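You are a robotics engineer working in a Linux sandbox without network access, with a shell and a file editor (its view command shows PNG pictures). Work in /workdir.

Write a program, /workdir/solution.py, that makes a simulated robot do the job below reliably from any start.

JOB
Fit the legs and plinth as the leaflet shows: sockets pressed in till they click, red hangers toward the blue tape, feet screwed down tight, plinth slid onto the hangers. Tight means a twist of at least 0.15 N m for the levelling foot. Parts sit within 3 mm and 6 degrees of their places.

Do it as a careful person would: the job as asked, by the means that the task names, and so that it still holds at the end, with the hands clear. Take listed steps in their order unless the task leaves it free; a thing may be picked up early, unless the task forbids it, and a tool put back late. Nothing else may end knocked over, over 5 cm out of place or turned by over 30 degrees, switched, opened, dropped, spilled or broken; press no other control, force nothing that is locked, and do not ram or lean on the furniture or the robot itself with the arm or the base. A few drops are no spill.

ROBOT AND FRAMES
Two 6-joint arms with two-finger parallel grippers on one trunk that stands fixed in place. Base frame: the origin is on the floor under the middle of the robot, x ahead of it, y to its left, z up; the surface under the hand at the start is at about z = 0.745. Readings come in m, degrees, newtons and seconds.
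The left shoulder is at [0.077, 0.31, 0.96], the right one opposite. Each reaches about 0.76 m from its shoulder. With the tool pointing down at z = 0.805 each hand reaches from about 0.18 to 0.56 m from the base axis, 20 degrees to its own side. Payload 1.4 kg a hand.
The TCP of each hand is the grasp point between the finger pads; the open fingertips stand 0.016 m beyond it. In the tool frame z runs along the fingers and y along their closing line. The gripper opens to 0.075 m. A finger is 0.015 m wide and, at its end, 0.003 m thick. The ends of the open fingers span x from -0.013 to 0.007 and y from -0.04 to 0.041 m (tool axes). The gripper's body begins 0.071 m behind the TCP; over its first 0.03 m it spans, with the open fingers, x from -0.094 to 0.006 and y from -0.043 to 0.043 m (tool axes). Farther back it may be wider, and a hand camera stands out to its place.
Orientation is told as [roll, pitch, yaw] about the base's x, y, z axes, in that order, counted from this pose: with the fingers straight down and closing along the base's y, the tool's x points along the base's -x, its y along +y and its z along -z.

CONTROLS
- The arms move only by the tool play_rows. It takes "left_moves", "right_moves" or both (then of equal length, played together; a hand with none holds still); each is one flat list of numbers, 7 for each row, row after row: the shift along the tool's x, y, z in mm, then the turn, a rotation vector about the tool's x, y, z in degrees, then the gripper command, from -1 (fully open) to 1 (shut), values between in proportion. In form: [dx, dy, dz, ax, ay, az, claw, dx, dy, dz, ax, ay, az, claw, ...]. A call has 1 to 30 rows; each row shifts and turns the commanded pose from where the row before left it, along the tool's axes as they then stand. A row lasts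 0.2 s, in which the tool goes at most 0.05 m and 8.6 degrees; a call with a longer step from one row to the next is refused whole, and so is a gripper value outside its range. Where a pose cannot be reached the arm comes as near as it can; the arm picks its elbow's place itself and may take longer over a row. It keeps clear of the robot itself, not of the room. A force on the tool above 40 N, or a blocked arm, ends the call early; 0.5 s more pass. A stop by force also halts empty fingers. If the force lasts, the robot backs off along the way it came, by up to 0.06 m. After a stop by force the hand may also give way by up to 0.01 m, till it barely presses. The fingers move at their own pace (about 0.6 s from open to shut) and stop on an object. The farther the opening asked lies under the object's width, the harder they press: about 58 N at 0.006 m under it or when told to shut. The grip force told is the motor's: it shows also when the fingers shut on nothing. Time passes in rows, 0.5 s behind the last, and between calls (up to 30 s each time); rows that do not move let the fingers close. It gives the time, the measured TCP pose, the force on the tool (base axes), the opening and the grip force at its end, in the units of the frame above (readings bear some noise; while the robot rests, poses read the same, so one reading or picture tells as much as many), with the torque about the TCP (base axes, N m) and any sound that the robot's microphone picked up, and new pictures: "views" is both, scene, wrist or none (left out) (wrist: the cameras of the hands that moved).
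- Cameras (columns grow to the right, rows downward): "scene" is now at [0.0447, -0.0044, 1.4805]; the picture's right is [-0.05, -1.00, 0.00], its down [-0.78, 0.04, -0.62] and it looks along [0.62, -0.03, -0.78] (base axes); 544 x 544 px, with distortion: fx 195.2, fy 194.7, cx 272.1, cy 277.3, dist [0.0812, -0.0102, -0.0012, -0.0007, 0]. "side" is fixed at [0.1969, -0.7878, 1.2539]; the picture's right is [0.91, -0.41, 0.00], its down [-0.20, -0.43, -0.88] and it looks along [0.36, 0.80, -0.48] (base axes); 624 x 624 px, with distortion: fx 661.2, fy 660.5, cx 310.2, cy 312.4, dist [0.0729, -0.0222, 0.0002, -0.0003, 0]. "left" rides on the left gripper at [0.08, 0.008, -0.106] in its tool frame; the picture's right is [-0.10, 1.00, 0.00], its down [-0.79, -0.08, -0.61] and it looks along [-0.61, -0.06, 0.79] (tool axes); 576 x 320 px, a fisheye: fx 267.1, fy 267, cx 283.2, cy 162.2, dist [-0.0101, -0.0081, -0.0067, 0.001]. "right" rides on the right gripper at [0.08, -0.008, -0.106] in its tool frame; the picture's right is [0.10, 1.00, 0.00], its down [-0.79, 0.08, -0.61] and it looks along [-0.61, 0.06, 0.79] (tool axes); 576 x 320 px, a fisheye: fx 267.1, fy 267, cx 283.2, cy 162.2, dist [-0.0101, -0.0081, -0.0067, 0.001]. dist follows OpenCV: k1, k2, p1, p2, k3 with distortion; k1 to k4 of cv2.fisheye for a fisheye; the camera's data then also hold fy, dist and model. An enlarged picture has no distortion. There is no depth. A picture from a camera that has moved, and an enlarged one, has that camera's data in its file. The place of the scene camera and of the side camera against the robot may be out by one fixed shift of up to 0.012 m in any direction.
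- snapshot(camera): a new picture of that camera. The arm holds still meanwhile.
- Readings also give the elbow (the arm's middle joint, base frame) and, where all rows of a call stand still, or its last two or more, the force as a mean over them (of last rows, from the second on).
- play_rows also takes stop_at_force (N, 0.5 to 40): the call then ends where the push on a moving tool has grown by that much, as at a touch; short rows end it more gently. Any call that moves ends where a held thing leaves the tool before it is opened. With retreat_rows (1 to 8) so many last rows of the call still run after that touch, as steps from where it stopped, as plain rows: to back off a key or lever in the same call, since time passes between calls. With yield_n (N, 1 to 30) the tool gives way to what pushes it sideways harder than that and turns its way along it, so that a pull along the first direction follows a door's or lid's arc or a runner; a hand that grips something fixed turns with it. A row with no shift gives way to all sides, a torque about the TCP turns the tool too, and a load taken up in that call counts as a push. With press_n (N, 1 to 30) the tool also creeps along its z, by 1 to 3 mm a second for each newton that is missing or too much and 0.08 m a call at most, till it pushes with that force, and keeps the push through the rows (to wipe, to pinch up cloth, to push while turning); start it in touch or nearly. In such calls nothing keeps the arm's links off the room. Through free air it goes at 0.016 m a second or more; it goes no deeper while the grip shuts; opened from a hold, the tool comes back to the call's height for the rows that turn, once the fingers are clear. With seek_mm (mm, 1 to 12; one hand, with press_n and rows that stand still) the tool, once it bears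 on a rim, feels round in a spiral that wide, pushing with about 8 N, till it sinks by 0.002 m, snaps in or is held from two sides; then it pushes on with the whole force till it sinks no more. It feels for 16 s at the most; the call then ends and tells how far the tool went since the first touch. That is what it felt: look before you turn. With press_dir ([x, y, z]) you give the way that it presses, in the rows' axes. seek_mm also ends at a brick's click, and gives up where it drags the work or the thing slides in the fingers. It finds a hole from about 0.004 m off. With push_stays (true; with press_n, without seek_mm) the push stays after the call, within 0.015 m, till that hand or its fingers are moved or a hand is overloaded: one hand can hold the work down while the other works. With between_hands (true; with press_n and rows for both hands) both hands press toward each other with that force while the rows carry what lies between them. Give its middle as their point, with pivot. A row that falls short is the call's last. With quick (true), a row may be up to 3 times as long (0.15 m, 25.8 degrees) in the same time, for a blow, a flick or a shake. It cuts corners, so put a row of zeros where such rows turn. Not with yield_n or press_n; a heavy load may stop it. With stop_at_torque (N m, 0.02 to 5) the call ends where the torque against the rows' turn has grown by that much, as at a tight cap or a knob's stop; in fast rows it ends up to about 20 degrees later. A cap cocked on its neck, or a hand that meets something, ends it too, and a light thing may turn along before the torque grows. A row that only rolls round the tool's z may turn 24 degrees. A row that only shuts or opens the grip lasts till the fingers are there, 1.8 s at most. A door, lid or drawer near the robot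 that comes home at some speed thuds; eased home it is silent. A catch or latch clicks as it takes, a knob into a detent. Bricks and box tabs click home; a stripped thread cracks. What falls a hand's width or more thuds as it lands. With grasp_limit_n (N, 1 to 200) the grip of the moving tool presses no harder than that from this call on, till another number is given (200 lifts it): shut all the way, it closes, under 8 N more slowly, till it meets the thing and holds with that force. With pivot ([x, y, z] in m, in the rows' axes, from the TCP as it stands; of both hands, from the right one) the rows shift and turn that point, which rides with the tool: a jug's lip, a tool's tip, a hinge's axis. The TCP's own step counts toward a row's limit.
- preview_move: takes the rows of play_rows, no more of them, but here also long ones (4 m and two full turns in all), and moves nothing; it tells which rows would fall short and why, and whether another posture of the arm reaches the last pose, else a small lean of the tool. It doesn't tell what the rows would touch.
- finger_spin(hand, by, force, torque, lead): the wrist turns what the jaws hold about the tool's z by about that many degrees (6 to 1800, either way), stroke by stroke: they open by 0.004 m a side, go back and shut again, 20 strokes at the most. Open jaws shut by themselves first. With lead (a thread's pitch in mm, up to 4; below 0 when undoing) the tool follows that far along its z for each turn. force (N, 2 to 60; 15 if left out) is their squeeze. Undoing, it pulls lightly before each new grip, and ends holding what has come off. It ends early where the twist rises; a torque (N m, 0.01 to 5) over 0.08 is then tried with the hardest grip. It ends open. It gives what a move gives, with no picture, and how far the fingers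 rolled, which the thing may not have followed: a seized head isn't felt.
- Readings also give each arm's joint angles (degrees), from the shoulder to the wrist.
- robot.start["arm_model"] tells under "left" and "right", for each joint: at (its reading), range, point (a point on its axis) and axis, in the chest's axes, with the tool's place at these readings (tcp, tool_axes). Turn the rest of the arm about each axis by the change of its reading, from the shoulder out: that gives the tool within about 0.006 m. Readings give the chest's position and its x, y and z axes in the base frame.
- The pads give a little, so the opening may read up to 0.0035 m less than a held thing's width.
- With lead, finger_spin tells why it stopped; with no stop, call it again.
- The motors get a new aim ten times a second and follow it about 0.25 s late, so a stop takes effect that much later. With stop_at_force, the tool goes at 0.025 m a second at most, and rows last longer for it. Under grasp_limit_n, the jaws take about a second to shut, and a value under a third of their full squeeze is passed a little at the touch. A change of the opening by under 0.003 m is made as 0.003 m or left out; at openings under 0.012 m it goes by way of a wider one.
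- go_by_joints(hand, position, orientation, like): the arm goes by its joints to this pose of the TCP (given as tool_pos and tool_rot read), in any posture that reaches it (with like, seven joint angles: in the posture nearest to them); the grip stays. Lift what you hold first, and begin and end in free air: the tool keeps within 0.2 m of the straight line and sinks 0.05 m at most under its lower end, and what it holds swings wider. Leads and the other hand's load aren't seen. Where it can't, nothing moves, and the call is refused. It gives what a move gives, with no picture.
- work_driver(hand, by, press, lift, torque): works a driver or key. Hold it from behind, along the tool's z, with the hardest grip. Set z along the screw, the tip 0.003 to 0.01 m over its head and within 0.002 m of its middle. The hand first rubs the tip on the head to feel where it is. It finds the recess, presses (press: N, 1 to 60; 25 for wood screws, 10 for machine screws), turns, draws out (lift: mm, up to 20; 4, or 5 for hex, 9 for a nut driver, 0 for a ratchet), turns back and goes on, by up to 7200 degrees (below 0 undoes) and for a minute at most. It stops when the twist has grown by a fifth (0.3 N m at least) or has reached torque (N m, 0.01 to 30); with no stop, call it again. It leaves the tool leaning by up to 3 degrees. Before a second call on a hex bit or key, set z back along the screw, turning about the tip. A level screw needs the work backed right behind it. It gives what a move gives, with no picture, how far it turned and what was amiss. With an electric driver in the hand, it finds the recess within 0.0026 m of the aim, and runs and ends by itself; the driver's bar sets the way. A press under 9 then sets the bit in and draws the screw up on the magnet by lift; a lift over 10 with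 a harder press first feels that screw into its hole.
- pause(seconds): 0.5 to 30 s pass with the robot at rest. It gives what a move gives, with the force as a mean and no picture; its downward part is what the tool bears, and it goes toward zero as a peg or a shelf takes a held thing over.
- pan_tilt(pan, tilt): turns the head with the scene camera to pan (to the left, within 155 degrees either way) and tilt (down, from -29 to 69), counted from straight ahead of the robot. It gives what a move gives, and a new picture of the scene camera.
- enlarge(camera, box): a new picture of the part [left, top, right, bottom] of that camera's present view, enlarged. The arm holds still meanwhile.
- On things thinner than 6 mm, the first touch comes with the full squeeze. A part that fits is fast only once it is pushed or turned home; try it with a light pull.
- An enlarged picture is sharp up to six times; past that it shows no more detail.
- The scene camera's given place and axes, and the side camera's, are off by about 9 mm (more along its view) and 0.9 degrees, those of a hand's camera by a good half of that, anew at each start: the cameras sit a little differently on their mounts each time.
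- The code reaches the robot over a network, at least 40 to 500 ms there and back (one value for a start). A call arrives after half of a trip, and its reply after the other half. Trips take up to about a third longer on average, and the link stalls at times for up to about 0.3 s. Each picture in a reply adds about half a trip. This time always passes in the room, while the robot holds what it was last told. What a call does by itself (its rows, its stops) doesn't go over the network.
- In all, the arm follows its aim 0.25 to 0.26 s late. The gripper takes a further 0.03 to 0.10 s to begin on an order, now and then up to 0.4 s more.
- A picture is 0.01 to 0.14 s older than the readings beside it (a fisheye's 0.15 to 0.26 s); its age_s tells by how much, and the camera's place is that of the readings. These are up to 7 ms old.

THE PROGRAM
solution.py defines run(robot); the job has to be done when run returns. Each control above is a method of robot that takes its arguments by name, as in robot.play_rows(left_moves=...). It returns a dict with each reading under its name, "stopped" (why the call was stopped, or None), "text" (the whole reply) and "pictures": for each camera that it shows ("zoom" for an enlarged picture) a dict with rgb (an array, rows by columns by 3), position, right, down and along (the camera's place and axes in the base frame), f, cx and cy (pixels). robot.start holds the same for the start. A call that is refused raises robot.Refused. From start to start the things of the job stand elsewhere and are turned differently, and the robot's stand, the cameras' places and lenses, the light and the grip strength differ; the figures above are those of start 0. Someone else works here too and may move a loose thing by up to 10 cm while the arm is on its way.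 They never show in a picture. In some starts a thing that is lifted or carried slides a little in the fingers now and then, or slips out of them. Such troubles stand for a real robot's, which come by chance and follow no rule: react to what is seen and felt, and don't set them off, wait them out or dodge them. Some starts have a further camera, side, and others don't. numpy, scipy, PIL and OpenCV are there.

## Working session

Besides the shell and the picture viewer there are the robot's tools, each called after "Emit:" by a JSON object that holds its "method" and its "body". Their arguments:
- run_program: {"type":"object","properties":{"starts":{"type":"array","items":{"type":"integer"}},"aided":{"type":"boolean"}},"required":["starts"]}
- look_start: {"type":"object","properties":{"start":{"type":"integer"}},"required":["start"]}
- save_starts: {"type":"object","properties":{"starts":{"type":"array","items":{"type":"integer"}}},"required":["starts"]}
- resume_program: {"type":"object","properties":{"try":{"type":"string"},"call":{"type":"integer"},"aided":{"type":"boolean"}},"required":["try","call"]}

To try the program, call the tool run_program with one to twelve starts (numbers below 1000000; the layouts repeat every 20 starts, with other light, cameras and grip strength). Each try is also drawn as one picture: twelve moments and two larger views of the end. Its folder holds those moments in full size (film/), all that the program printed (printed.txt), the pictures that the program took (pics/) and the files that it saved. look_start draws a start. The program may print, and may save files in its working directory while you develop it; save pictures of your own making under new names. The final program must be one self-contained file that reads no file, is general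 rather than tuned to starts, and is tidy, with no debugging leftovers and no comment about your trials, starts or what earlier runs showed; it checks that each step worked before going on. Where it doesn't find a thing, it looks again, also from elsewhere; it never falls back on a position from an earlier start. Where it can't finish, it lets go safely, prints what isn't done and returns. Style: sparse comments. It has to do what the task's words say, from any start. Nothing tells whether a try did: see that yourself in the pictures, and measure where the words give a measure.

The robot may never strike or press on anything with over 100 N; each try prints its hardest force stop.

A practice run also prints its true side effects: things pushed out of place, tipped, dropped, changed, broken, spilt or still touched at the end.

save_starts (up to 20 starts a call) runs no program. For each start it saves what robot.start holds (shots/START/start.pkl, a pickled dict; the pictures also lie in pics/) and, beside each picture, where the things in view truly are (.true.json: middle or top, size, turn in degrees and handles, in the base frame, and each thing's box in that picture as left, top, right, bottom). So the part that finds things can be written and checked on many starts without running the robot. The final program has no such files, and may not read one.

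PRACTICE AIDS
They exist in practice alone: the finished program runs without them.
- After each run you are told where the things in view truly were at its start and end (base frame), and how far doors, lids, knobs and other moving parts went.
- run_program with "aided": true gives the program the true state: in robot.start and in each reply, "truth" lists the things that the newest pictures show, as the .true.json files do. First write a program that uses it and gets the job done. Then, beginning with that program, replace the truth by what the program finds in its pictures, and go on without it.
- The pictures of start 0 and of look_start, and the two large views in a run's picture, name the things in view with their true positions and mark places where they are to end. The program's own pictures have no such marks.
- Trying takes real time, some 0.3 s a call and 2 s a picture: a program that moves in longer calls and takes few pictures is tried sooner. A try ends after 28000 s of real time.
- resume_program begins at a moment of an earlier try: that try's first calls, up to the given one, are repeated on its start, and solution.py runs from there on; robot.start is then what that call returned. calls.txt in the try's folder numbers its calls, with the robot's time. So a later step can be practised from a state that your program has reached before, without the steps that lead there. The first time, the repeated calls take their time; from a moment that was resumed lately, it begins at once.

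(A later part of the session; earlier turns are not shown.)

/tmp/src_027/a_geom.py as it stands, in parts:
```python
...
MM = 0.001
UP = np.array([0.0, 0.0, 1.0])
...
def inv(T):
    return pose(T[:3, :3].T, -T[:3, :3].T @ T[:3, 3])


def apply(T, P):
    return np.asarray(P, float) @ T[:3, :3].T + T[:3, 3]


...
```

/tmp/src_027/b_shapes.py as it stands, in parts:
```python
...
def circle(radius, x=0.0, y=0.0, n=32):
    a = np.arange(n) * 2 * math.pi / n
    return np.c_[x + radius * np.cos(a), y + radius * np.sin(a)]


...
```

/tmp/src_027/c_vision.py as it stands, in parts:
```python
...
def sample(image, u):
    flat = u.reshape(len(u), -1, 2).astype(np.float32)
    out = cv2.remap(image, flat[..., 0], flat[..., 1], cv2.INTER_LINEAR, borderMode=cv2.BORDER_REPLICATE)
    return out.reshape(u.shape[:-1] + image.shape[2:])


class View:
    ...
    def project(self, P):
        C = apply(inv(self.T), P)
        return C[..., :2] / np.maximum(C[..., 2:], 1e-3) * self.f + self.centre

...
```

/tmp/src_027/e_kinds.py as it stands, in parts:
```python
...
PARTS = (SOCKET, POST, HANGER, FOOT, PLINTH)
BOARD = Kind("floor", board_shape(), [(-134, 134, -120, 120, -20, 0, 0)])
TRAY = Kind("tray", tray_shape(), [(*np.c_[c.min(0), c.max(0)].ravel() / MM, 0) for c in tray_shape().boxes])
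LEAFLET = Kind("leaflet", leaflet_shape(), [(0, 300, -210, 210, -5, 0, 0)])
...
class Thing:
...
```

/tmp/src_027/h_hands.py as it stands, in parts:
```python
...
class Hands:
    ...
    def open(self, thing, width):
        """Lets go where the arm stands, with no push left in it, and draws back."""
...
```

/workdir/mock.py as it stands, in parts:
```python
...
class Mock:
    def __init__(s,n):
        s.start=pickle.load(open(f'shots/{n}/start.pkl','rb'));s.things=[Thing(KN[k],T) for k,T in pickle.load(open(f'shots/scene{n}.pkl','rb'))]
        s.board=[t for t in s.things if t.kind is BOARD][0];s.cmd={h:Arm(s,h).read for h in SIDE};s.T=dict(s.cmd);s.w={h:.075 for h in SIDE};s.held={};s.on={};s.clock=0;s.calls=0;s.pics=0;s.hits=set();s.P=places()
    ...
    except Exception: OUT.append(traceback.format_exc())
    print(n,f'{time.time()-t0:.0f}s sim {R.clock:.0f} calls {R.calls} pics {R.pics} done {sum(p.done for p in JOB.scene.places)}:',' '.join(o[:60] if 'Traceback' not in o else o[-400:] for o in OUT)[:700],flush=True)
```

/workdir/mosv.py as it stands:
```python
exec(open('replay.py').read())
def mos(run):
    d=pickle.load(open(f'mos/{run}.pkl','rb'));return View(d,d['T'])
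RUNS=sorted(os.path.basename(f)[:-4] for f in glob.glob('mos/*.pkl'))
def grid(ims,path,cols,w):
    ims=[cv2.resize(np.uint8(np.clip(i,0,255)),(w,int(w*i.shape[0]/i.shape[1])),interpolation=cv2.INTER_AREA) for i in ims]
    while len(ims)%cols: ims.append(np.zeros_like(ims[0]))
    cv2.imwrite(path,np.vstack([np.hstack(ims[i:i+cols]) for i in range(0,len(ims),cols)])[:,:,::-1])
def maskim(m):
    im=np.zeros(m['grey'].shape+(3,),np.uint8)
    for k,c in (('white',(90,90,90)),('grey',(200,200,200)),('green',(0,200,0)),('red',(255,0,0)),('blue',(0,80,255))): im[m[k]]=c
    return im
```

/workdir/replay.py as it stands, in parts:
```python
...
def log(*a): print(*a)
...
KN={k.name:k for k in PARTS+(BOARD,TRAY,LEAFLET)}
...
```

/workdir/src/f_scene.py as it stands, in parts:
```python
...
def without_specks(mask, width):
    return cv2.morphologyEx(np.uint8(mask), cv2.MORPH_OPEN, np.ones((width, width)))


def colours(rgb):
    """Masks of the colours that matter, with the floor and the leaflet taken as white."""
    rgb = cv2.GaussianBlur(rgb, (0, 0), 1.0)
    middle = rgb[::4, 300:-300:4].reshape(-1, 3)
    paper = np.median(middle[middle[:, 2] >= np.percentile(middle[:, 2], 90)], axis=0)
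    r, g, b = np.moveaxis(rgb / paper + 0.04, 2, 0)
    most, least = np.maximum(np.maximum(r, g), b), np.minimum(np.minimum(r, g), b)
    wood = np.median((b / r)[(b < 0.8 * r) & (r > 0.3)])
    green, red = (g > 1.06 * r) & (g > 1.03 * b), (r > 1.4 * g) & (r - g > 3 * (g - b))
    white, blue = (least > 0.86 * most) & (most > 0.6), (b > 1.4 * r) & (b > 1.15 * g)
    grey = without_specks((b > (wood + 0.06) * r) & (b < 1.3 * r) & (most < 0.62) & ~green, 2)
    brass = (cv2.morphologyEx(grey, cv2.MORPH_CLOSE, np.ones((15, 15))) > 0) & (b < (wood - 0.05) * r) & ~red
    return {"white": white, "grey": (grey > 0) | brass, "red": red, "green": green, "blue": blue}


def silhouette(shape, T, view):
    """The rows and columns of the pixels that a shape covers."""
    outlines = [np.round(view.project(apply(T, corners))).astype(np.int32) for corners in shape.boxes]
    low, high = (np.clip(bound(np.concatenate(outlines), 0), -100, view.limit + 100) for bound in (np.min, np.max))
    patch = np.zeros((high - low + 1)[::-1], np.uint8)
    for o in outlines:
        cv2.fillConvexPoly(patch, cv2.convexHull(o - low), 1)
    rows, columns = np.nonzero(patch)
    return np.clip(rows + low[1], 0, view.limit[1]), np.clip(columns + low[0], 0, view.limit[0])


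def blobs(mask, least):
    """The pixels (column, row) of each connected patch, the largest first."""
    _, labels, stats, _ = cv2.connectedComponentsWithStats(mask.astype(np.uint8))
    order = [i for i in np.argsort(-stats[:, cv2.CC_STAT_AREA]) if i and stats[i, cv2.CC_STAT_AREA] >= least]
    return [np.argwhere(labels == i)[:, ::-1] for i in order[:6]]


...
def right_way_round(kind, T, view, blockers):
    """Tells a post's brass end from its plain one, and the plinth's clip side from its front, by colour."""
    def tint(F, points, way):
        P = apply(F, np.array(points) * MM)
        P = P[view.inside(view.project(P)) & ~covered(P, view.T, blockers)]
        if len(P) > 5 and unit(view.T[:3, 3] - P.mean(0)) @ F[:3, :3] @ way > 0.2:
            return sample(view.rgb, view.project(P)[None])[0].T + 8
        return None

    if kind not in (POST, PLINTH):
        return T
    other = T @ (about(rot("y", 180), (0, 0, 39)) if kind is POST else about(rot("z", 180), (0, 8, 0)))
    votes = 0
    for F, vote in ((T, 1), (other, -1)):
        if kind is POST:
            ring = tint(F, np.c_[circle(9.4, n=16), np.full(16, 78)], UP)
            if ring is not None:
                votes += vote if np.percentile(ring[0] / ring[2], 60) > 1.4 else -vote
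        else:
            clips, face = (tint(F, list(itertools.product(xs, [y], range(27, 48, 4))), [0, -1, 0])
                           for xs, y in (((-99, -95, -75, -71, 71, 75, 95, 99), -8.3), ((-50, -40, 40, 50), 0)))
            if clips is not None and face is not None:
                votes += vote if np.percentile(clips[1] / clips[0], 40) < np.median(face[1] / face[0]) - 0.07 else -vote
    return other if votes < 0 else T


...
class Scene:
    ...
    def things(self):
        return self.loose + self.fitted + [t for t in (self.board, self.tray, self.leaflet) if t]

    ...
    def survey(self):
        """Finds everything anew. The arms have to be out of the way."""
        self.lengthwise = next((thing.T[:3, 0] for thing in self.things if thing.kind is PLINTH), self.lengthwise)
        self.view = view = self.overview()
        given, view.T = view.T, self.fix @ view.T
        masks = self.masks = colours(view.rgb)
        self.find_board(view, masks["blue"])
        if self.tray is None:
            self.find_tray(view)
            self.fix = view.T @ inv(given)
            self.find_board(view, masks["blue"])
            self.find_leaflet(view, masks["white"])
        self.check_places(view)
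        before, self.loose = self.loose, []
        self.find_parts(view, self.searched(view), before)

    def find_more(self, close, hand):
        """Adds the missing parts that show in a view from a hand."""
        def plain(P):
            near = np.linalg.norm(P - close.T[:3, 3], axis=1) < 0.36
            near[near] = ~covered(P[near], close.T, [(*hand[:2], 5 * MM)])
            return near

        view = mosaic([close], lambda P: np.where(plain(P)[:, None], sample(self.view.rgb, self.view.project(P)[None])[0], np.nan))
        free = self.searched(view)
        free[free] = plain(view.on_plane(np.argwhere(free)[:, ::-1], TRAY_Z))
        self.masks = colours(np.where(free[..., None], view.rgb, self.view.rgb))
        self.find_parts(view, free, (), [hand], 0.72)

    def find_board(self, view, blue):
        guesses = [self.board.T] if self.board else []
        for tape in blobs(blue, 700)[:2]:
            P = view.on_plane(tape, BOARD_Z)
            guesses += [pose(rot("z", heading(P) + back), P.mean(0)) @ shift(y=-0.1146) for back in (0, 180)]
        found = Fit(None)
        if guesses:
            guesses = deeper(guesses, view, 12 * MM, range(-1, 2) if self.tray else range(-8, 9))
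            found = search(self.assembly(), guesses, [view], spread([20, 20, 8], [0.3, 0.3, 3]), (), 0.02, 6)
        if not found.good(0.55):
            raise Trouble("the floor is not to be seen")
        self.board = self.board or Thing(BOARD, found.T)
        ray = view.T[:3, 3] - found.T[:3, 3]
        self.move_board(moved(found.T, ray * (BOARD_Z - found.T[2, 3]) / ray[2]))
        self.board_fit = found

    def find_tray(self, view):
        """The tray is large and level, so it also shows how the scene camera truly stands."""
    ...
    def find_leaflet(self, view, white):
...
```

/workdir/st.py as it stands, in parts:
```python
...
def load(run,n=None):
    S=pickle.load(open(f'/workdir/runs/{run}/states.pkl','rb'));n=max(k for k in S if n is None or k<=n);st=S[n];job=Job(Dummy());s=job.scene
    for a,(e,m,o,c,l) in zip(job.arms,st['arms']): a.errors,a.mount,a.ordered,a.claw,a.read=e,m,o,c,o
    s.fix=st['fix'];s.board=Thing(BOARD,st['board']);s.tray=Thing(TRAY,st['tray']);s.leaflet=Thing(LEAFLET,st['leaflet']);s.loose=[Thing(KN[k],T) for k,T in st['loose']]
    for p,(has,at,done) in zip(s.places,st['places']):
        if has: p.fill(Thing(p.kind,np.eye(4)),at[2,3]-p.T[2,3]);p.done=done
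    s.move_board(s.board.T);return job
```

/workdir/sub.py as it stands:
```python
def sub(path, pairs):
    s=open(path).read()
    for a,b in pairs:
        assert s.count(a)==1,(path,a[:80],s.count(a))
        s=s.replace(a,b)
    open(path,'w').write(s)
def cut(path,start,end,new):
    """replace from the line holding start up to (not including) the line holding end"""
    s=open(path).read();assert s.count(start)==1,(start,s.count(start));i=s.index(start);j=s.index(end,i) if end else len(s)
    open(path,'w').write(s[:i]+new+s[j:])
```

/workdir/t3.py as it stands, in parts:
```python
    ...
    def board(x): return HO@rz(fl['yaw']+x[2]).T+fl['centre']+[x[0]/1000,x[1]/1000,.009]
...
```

View /tmp/a.png

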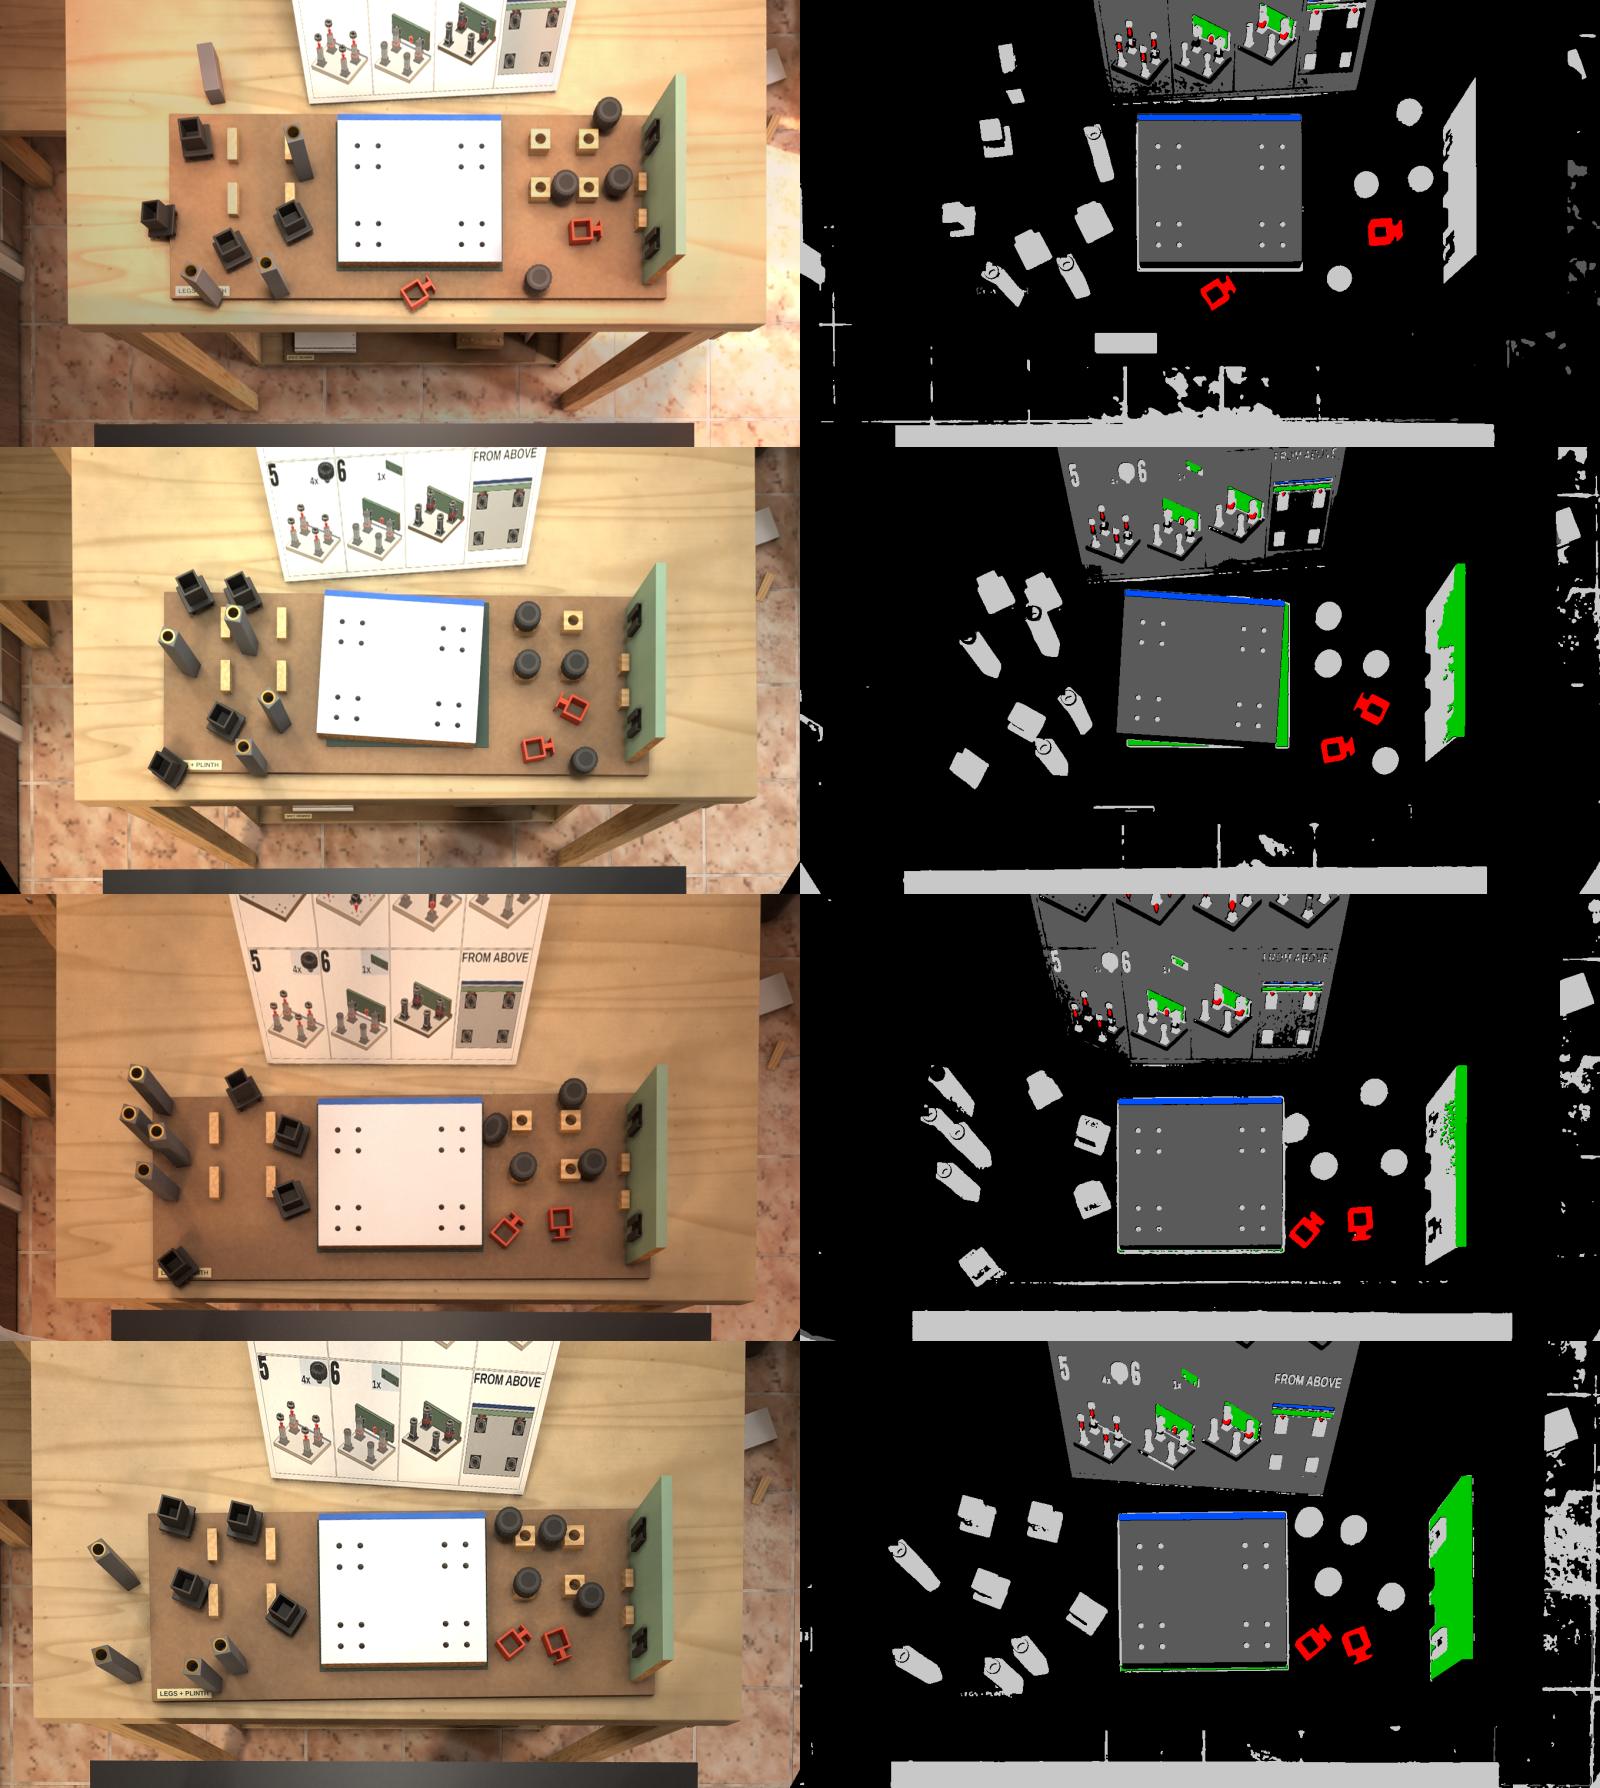

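```bash
cd /workdir; cat > mklab.py <<'EOF'
exec(open('mosv.py').read())
for r in RUNS[int(sys.argv[1])::2]:
    try:
        n=int(r.split('start')[1])%20;v=mos(r);s=Scene(None);m=colours(v.rgb);t0=time.time()
        s.find_board(v,m['blue']);s.find_tray(v);s.find_board(v,m['blue'])
        L=pickle.load(open(f'shots/scene{n}.pkl','rb'));Tt=[T for k,T in L if k==TRAY.name][0]
        W=s.tray.T@inv(Tt);lab=np.zeros(v.rgb.shape[:2],np.uint8);things=[]
        lab[silhouette(TRAY.shape,s.tray.T,v)]=1
        lab[silhouette(BOARD.shape,s.board.T,v)]=2
        for k,T in L:
            k=KN[k];things.append((k.name,W@T))
            if k is LEAFLET: lab[silhouette(k.shape,W@T,v)]=3
        for k,T in L:
            k=KN[k]
            if k in PARTS: lab[silhouette(k.shape,W@T,v)]=4+PARTS.index(k)
        pickle.dump(dict(lab=lab,T=v.T,things=things,tray=s.tray.T,board=s.board.T),open(f'lab/{r}.pkl','wb'))
        print(r,f'{s.board_fit.support:.2f} {s.tray_fit.support:.2f}',np.round((s.board.T-W@[T for k,T in L if k==BOARD.name][0])[:2,3]/MM,1),f'{time.time()-t0:.0f}s',flush=True)
    except Exception as e: print(r,repr(e))
EOF
mkdir -p lab; (python3 mklab.py 0 >/tmp/o1 & python3 mklab.py 1 > /tmp/o2; wait); cat /tmp/o1 /tmp/o2 | sort | awk '{printf "%s | ", $0} NR%2==0{print ""}'
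```

```text
020_start106 0.97 0.78 [-0.1  0. ] 1s | 020_start111 1.00 0.74 [0.  0.1] 1s | 
020_start112 0.99 0.78 [-0.1 -0.4] 1s | 020_start116 0.99 0.70 [-0.1  0. ] 1s | 
020_start119 1.00 0.75 [-0.  -0.1] 1s | 020_start120 1.00 0.72 [-0.   0.1] 1s | 
020_start121 1.00 0.77 [-0.   0.3] 1s | 020_start123 1.00 0.69 [ 0. -0.] 1s | 
020_start127 1.00 0.77 [ 0.1 -0. ] 1s | 020_start128 1.00 0.73 [0. 0.] 1s | 
021_start127 1.00 0.78 [0.1 0. ] 1s | 021_start141 1.00 0.76 [-0.1  0.3] 1s | 
021_start143 1.00 0.72 [ 0.1 -0.1] 1s | 021_start144 1.00 0.75 [-0.5  1.9] 1s | 
021_start145 1.00 0.71 [ 0.1 -0.3] 1s | 021_start147 1.00 0.80 [0.2 0.1] 1s | 
021_start149 0.99 0.70 [ 0.  -0.9] 1s | 021_start152 1.00 0.77 [-0.1 -0.2] 1s | 
021_start161 1.00 0.79 [-0.   0.3] 1s | 021_start181 1.00 0.67 [ 1.8 -0.4] 1s | 
023_start127 1.00 0.77 [ 0.1 -0. ] 1s | 023_start141 1.00 0.78 [-0.   0.3] 1s | 
023_start143 1.00 0.72 [ 0.1 -0.1] 1s | 023_start144 1.00 0.70 [-0.6  2.1] 1s | 
023_start147 1.00 0.77 [ 0.2 -0. ] 1s | 023_start149 0.98 0.72 [-0.1 -0.1] 1s | 
023_start152 1.00 0.77 [-0.1 -0.2] 1s | 023_start181 1.00 0.66 [ 1.8 -0.4] 1s | 
024_start201 1.00 0.79 [-0.1  0.4] 1s | 024_start202 1.00 0.76 [-0.1  0.1] 1s | 
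024_start204 1.00 0.71 [-0.   0.1] 1s | 024_start205 1.00 0.80 [-0.  -0.2] 1s | 
024_start207 1.00 0.78 [0.  0.1] 1s | 024_start209 1.00 0.77 [-0.1  0.1] 1s | 
024_start214 0.97 0.78 [-0.2  0.1] 1s | 024_start215 1.00 0.75 [-0.1  0.1] 1s | 
024_start217 1.00 0.73 [0.  0.3] 1s | 024_start218 1.00 0.72 [-0.1 -0.2] 1s | 
025_start203 1.00 0.71 [-0.   0.1] 1s | 025_start208 1.00 0.73 [0.1 0.2] 1s | 
025_start210 1.00 0.76 [-0.  0.] 1s | 025_start211 1.00 0.75 [ 0. -0.] 1s | 
025_start212 1.00 0.74 [-0.  -0.2] 1s | 025_start213 1.00 0.76 [ 0.  -0.1] 1s | 
025_start216 0.99 0.71 [-0.1 -0.1] 1s | 025_start219 1.00 0.74 [-0.2 -0.1] 1s | 
025_start227 1.00 0.78 [ 0.  -0.1] 1s | 025_start247 1.00 0.80 [ 0.1 -0.1] 1s | 
027_start300 0.99 0.71 [0.1 0.3] 1s | 027_start301 0.95 0.76 [-0.4  0.2] 1s | 
027_start304 1.00 0.67 [-0.6  2. ] 1s | 027_start305 0.98 0.76 [-0.1 -0.3] 1s | 
027_start306 1.00 0.80 [-0.  -0.1] 1s | 027_start307 1.00 0.77 [ 0.1 -0.1] 1s | 
027_start309 1.00 0.77 [-0.2  0. ] 1s | 027_start312 1.00 0.79 [-0.  -0.2] 1s | 
027_start314 1.00 0.79 [-0.   0.2] 1s | 027_start315 0.99 0.72 [-0.1  0. ] 1s | 
033_start1006 0.99 0.77 [ 0.1 -0.2] 1s | 033_start1010 1.00 0.75 [0.  0.3] 1s | 
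033_start1012 0.99 0.78 [ 0.  -0.2] 1s | 033_start1020 0.99 0.69 [0.1 0.2] 1s | 
033_start1024 1.00 0.68 [-0.6  2.2] 1s | 033_start1054 1.00 0.77 [-0.  0.] 1s | 
033_start1063 1.00 0.71 [ 0.1 -0.1] 1s | 033_start1065 1.00 0.74 [ 0.  -0.2] 1s | 
033_start1068 1.00 0.72 [-0.  0.] 1s | 033_start1071 1.00 0.78 [ 0.  -0.1] 1s | 
033_start1074 0.99 0.77 [-0.   0.2] 1s | 033_start1079 1.00 0.73 [-0.  -0.1] 1s | 
```

```bash
cd /workdir; cat > t_b.py <<'EOF'
exec(open('mosv.py').read())
names=['table','tray','board','leaflet']+[k.name for k in PARTS]
W=900;S=450
plots=[np.zeros((W,W,3),np.float32) for _ in range(2)]
col={0:(255,200,0),1:(140,70,0),2:(255,255,255),4:(0,120,255),5:(0,255,255),6:(255,0,0),7:(200,0,255),8:(0,255,0)}
rows=[]
for r in RUNS:
    v=mos(r);L=pickle.load(open(f'lab/{r}.pkl','rb'));lab=L['lab'];v.T=L['T']
    rgb=cv2.GaussianBlur(v.rgb,(0,0),1.0)
    near=np.zeros(lab.shape,np.uint8);near[silhouette(TRAY.shape,L['tray'],v)]=1;near=cv2.dilate(near,np.ones((61,121)))>0
    lg=np.log(rgb+8);uv=np.dstack([lg[...,0]-lg[...,1],lg[...,2]-lg[...,1],lg[...,1]])
    er=lambda k:(cv2.erode(np.uint8(lab==k),np.ones((5,5)))>0)&(near|(k>3))
    tray=np.median(uv[er(1)],0);table=np.median(uv[er(0)],0)
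    q=lambda k,c,ps:np.percentile(uv[er(k)][:,c]-tray[c],ps)
    rows.append(np.r_[tray,table-tray,q(8,0,(10,50,80)),q(8,1,(50,)),q(4,0,(10,50,90)),q(4,1,(10,50,90)),q(5,0,(10,50,80)),q(5,1,(10,50,90))])
    for k,c in col.items():
        p=(uv[er(k)]-tray)[::7 if k<3 else 1];p=p[np.random.permutation(len(p))[:600]]
        for pl,(a,b) in zip(plots,((p[:,0],p[:,1]),(p[:,0],p[:,2]*.4))):
            x=np.clip(np.int32(W/2+a*S*1.3),0,W-1);y=np.clip(np.int32(W/2-b*S*1.3),0,W-1);pl[y,x]=c
for pl in plots:
    for t in np.arange(-.7,.71,.1):
        i=int(W/2+t*S*1.3);pl[i,::6]=120;pl[::6,i]=120
grid(plots,'/tmp/a.png',2,W)
rows=np.array(rows);print('tray3 table3 plinth_u3 v sock_u3 v3 post_u3 v3');print(np.round(np.percentile(rows,[0,5,50,95,100],axis=0),2))
EOF
python3 t_b.py
```

```text
tray3 table3 plinth_u3 v sock_u3 v3 post_u3 v3
[[ 0.11 -0.33  4.06 -0.18 -0.03  0.31 -0.41 -0.35 -0.34  0.   -0.23 -0.19 -0.12  0.08  0.16  0.2  -0.24 -0.19 -0.16 -0.27  0.12  0.21]
 [ 0.19 -0.31  4.47 -0.08 -0.01  0.33 -0.4  -0.34 -0.32  0.01 -0.21 -0.18 -0.12  0.09  0.17  0.21 -0.23 -0.18 -0.14 -0.26  0.14  0.21]
 [ 0.22 -0.26  4.64 -0.08 -0.    0.36 -0.39 -0.32 -0.29  0.03 -0.2  -0.16 -0.09  0.12  0.19  0.23 -0.2  -0.16 -0.1  -0.16  0.2   0.25]
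 [ 0.3  -0.21  4.85 -0.07  0.01  0.39 -0.37 -0.31 -0.26  0.03 -0.18 -0.14 -0.07  0.15  0.21  0.25 -0.17 -0.12 -0.07  0.07  0.23  0.27]
 [ 0.36 -0.18  4.99 -0.06  0.02  0.42 -0.34 -0.3  -0.24  0.04 -0.16 -0.14 -0.06  0.16  0.22  0.26 -0.17 -0.11 -0.05  0.1   0.24  0.28]]
```

View /tmp/a.png

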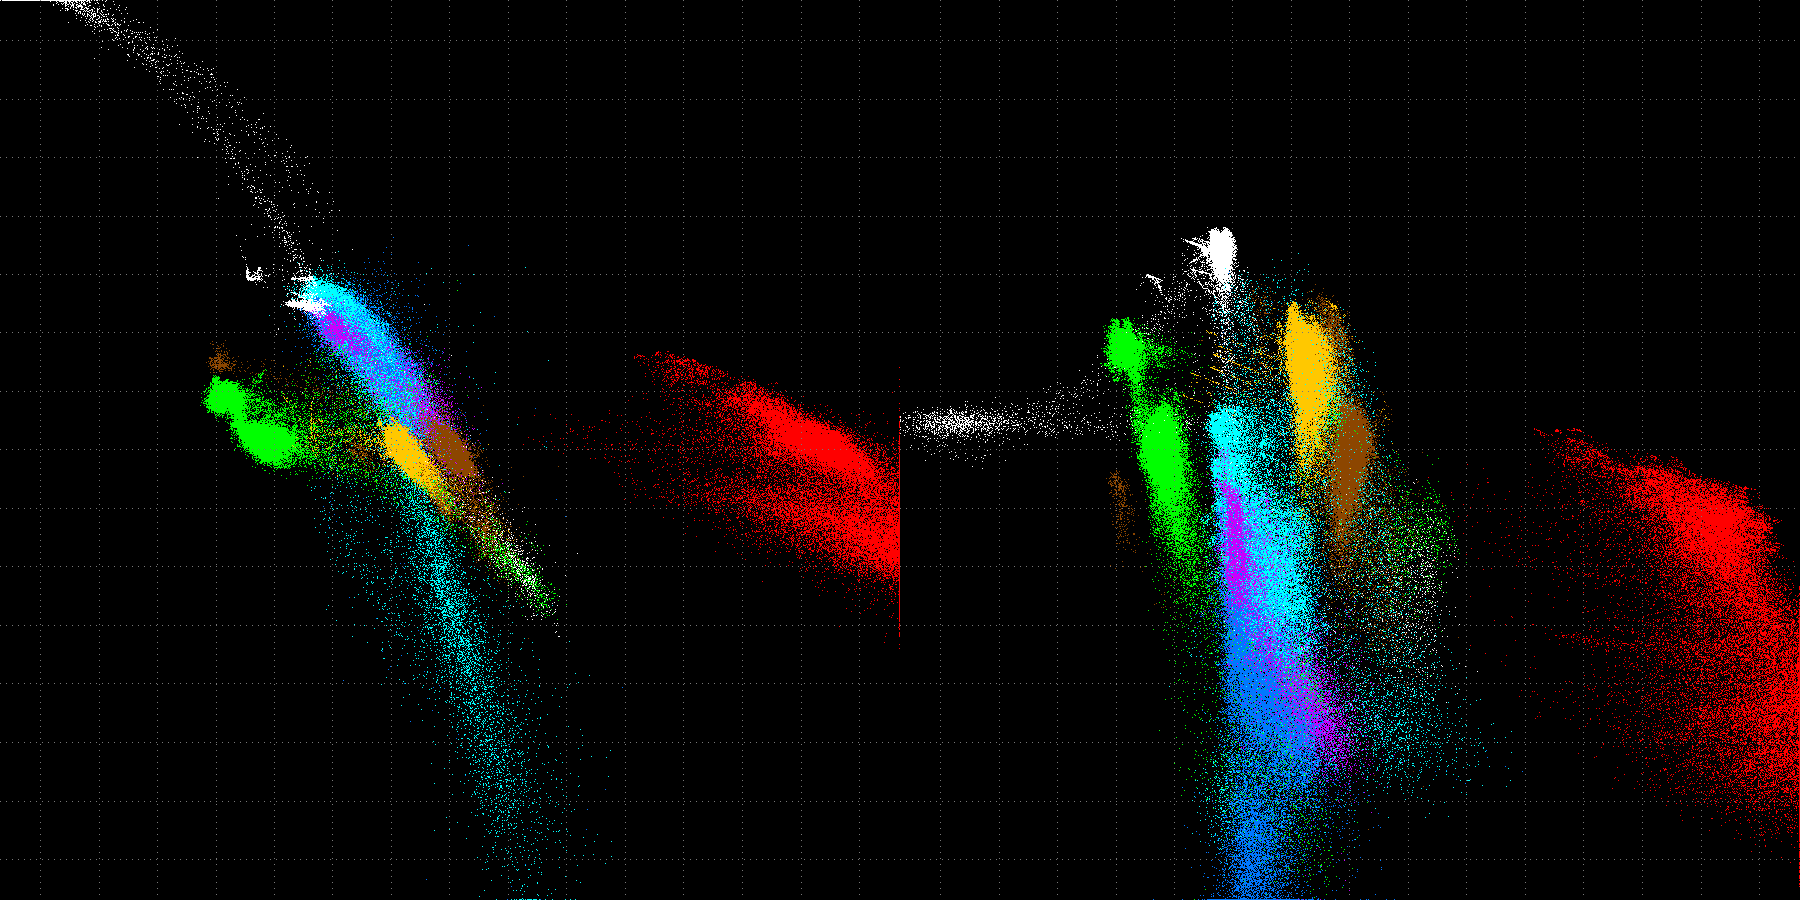

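```bash
cd /workdir; cp -r src /tmp/src_033; sed -e 's/for pl,(a,b) in zip(plots,((p\[:,0\],p\[:,1\]),(p\[:,0\],p\[:,2\]\*.4)))/for pl,(a,b) in zip(plots,((p[:,1]-.3*p[:,0],p[:,2]*.4),(p[:,1]-p[:,0],p[:,2]*.4)))/' -e 's/col={0:/col={3:(255,150,200),0:/' -e 's/,6:(255,0,0)//' -e 's/,8:(0,255,0)//' -e 's/near|(k>3)/near|(k>2)/' t_b.py > t_c.py; python3 t_c.py >/dev/null
```

```text
(no output)
```

View /tmp/a.png

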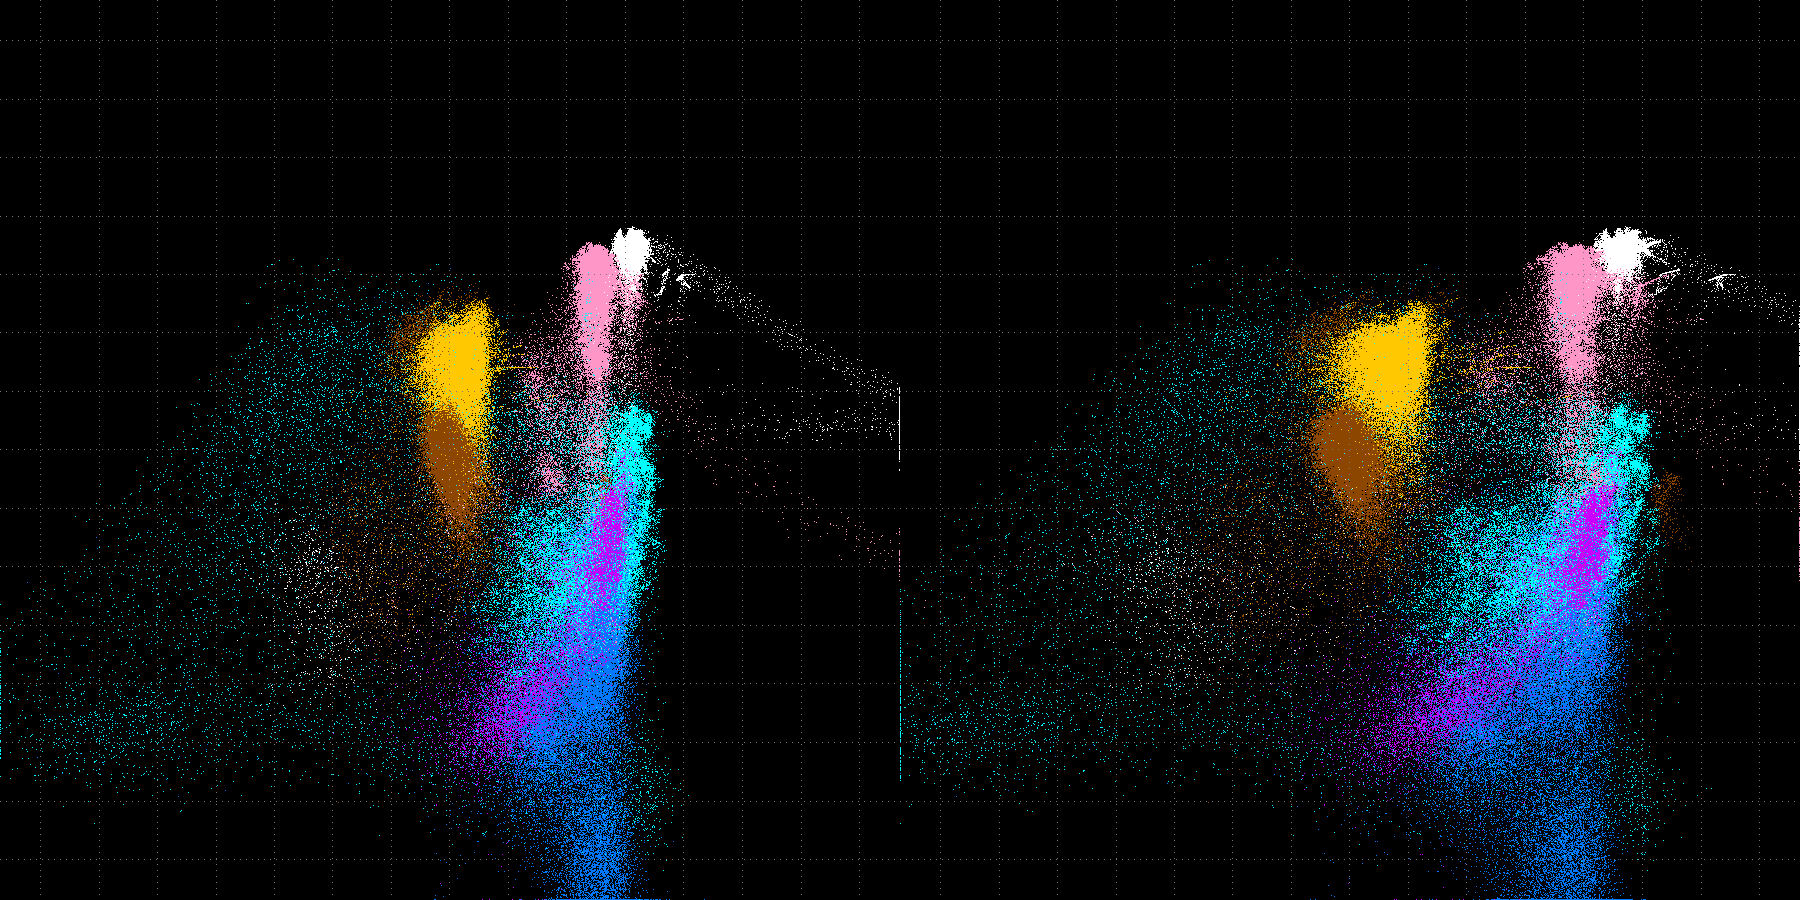

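```bash
cd /workdir; cat > /tmp/ed.py <<'EOF'
import sys;sys.path.insert(0,'/workdir')
from sub import *
cut('src/f_scene.py','def colours(rgb):','def silhouette(','''def colours(rgb, wood):
    """Masks of the colours that matter, judged against pixels of wood in the same light."""
    r, g, b = np.moveaxis(np.log((cv2.GaussianBlur(rgb, (0, 0), 1.0) + 8) / (np.median(wood, axis=0) + 8)), 2, 0)
    cool = b - 0.7 * g - 0.3 * r
    green, red, blue = (r + 0.7 * b - 1.7 * g < -0.18) & (cool < 0.3), (r - g > 0.25) & (r + b - 2 * g > 0.15), cool > 0.62
    plain = ~(green | red | blue)
    grey = without_specks(plain & (cool > np.interp(g, (-1.1, -0.5), (0, 0.09))) & (g < 0.4), 2)
    brass = (cv2.morphologyEx(grey, cv2.MORPH_CLOSE, np.ones((15, 15))) > 0) & (cool < -0.08) & plain
    return {"white": plain & (cool > 0.15) & (g > 0.3), "grey": (grey > 0) | brass, "red": red, "green": green, "blue": blue}


''')
sub('src/f_scene.py',[
('''        masks = self.masks = colours(view.rgb)
        self.find_board(view, masks["blue"])
        if self.tray is None:
            self.find_tray(view)
            self.fix = view.T @ inv(given)
            self.find_board(view, masks["blue"])
            self.find_leaflet(view, masks["white"])
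''','''        tape = colours(view.rgb, view.rgb[view.rgb.max(2) > 0][::50])["blue"]
        self.find_board(view, tape)
        if self.tray is None:
            self.find_tray(view)
            self.fix = view.T @ inv(given)
            self.find_board(view, tape)
        self.masks = colours(view.rgb, self.tray_pixels())
        if self.leaflet is None:
            self.find_leaflet(view, self.masks["white"])
'''),
('''colours(np.where(free[..., None], view.rgb, self.view.rgb))''','''colours(np.where(free[..., None], view.rgb, self.view.rgb), self.tray_pixels())'''),
('''    def find_board(self, view, blue):''','''    def tray_pixels(self):
        """Pixels of the overview that show the bare tray. They are told from what stands on it by their warmth."""
        x, y = np.mgrid[-0.14:0.14:0.005, -0.4:0.4:0.005].reshape(2, -1)
        rgb = sample(self.view.rgb, self.view.project(apply(self.tray.T, np.c_[x, y, 0 * x]))[None])[0]
        warmth = (rgb[:, 0] + 8) / (rgb[:, 2] + 8)
        return rgb[np.abs(warmth / np.percentile(warmth, 70) - 1) < 0.08]

    def find_board(self, view, blue):'''),
('''            ring = tint(F, np.c_[circle(9.4, n=16), np.full(16, 78)], UP)
            if ring is not None:
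                votes += vote if np.percentile(ring[0] / ring[2], 60) > 1.4 else -vote
''','''            ring, body = tint(F, np.c_[circle(9.4, n=16), np.full(16, 78)], UP), view.rgb[silhouette(kind.shape, F, view)].T + 8
            if ring is not None:
                votes += vote if np.percentile(ring[0] / ring[2], 60) > 1.22 * np.percentile(body[0] / body[2], 35) else -vote
''')])
EOF
python3 /tmp/ed.py; grep -n "colours(" src/*.py mock.py exp/dev.py; cat > t_d.py <<'EOF'
exec(open('mosv.py').read())
rows=[]
for r in RUNS:
    v=mos(r);L=pickle.load(open(f'lab/{r}.pkl','rb'));lab=L['lab'];v.T=L['T']
    s=Scene(None);s.view=v;s.tray=Thing(TRAY,L['tray']);w=np.median(s.tray_pixels(),0)
    t=np.median(v.rgb[cv2.erode(np.uint8(lab==1),np.ones((5,5)))>0],0);d=np.log((w+8)/(t+8))
    m=colours(v.rgb,s.tray_pixels());tape=colours(v.rgb, v.rgb[v.rgb.max(2) > 0][::50])["blue"]
    er=lambda k:(cv2.erode(np.uint8(lab==k),np.ones((3,3)))>0)
    bl=blobs(tape,300)
    rows.append([d[0]-d[1],d[2]-d[1],d[1],m['grey'][er(4)].mean(),m['grey'][er(5)].mean(),m['red'][er(6)].mean(),m['grey'][er(7)].mean(),m['green'][er(8)].mean(),m['grey'][er(1)].mean(),m['white'][er(3)].mean(),len(bl[0])/1000,len(bl[1])/1000 if len(bl)>1 else 0])
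print('du dv dg sock post hang foot plinth traygrey leaf tape tape2');print(np.round(np.percentile(rows,[0,5,50,95,100],axis=0),2))
EOF
python3 t_d.py; cat > t_a.py <<'EOF'
exec(open('mosv.py').read())
ims=[]
for r in sys.argv[1:]:
    r=[x for x in RUNS if x.endswith('start'+r)][-1]
    v=mos(r);L=pickle.load(open(f'lab/{r}.pkl','rb'));v.T=L['T'];s=Scene(None);s.view=v;s.tray=Thing(TRAY,L['tray'])
    ims+=[v.rgb,maskim(colours(v.rgb,s.tray_pixels()))]
grid(ims,'/tmp/a.png',2,800)
EOF
python3 t_a.py 301 1079 1006 1071
```

```text
src/f_scene.py:37:def colours(rgb, wood):
src/f_scene.py:193:        tape = colours(view.rgb, view.rgb[view.rgb.max(2) > 0][::50])["blue"]
src/f_scene.py:199:        self.masks = colours(view.rgb, self.tray_pixels())
src/f_scene.py:216:        self.masks = colours(np.where(free[..., None], view.rgb, self.view.rgb), self.tray_pixels())
du dv dg sock post hang foot plinth traygrey leaf tape tape2
[[-0.   -0.02 -0.01  0.91  0.73  0.91  0.92  0.81  0.    0.75  2.46  0.  ]
 [-0.   -0.   -0.    0.93  0.79  0.94  0.93  0.83  0.01  0.78  2.53  0.  ]
 [-0.    0.    0.    0.95  0.86  0.99  0.95  0.86  0.01  0.83  2.81  0.32]
 [ 0.    0.    0.01  0.97  0.9   1.    0.97  0.98  0.02  0.85  2.93  0.42]
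 [ 0.    0.    0.02  0.98  0.93  1.    0.99  0.99  0.03  0.87  3.04  0.47]]
```

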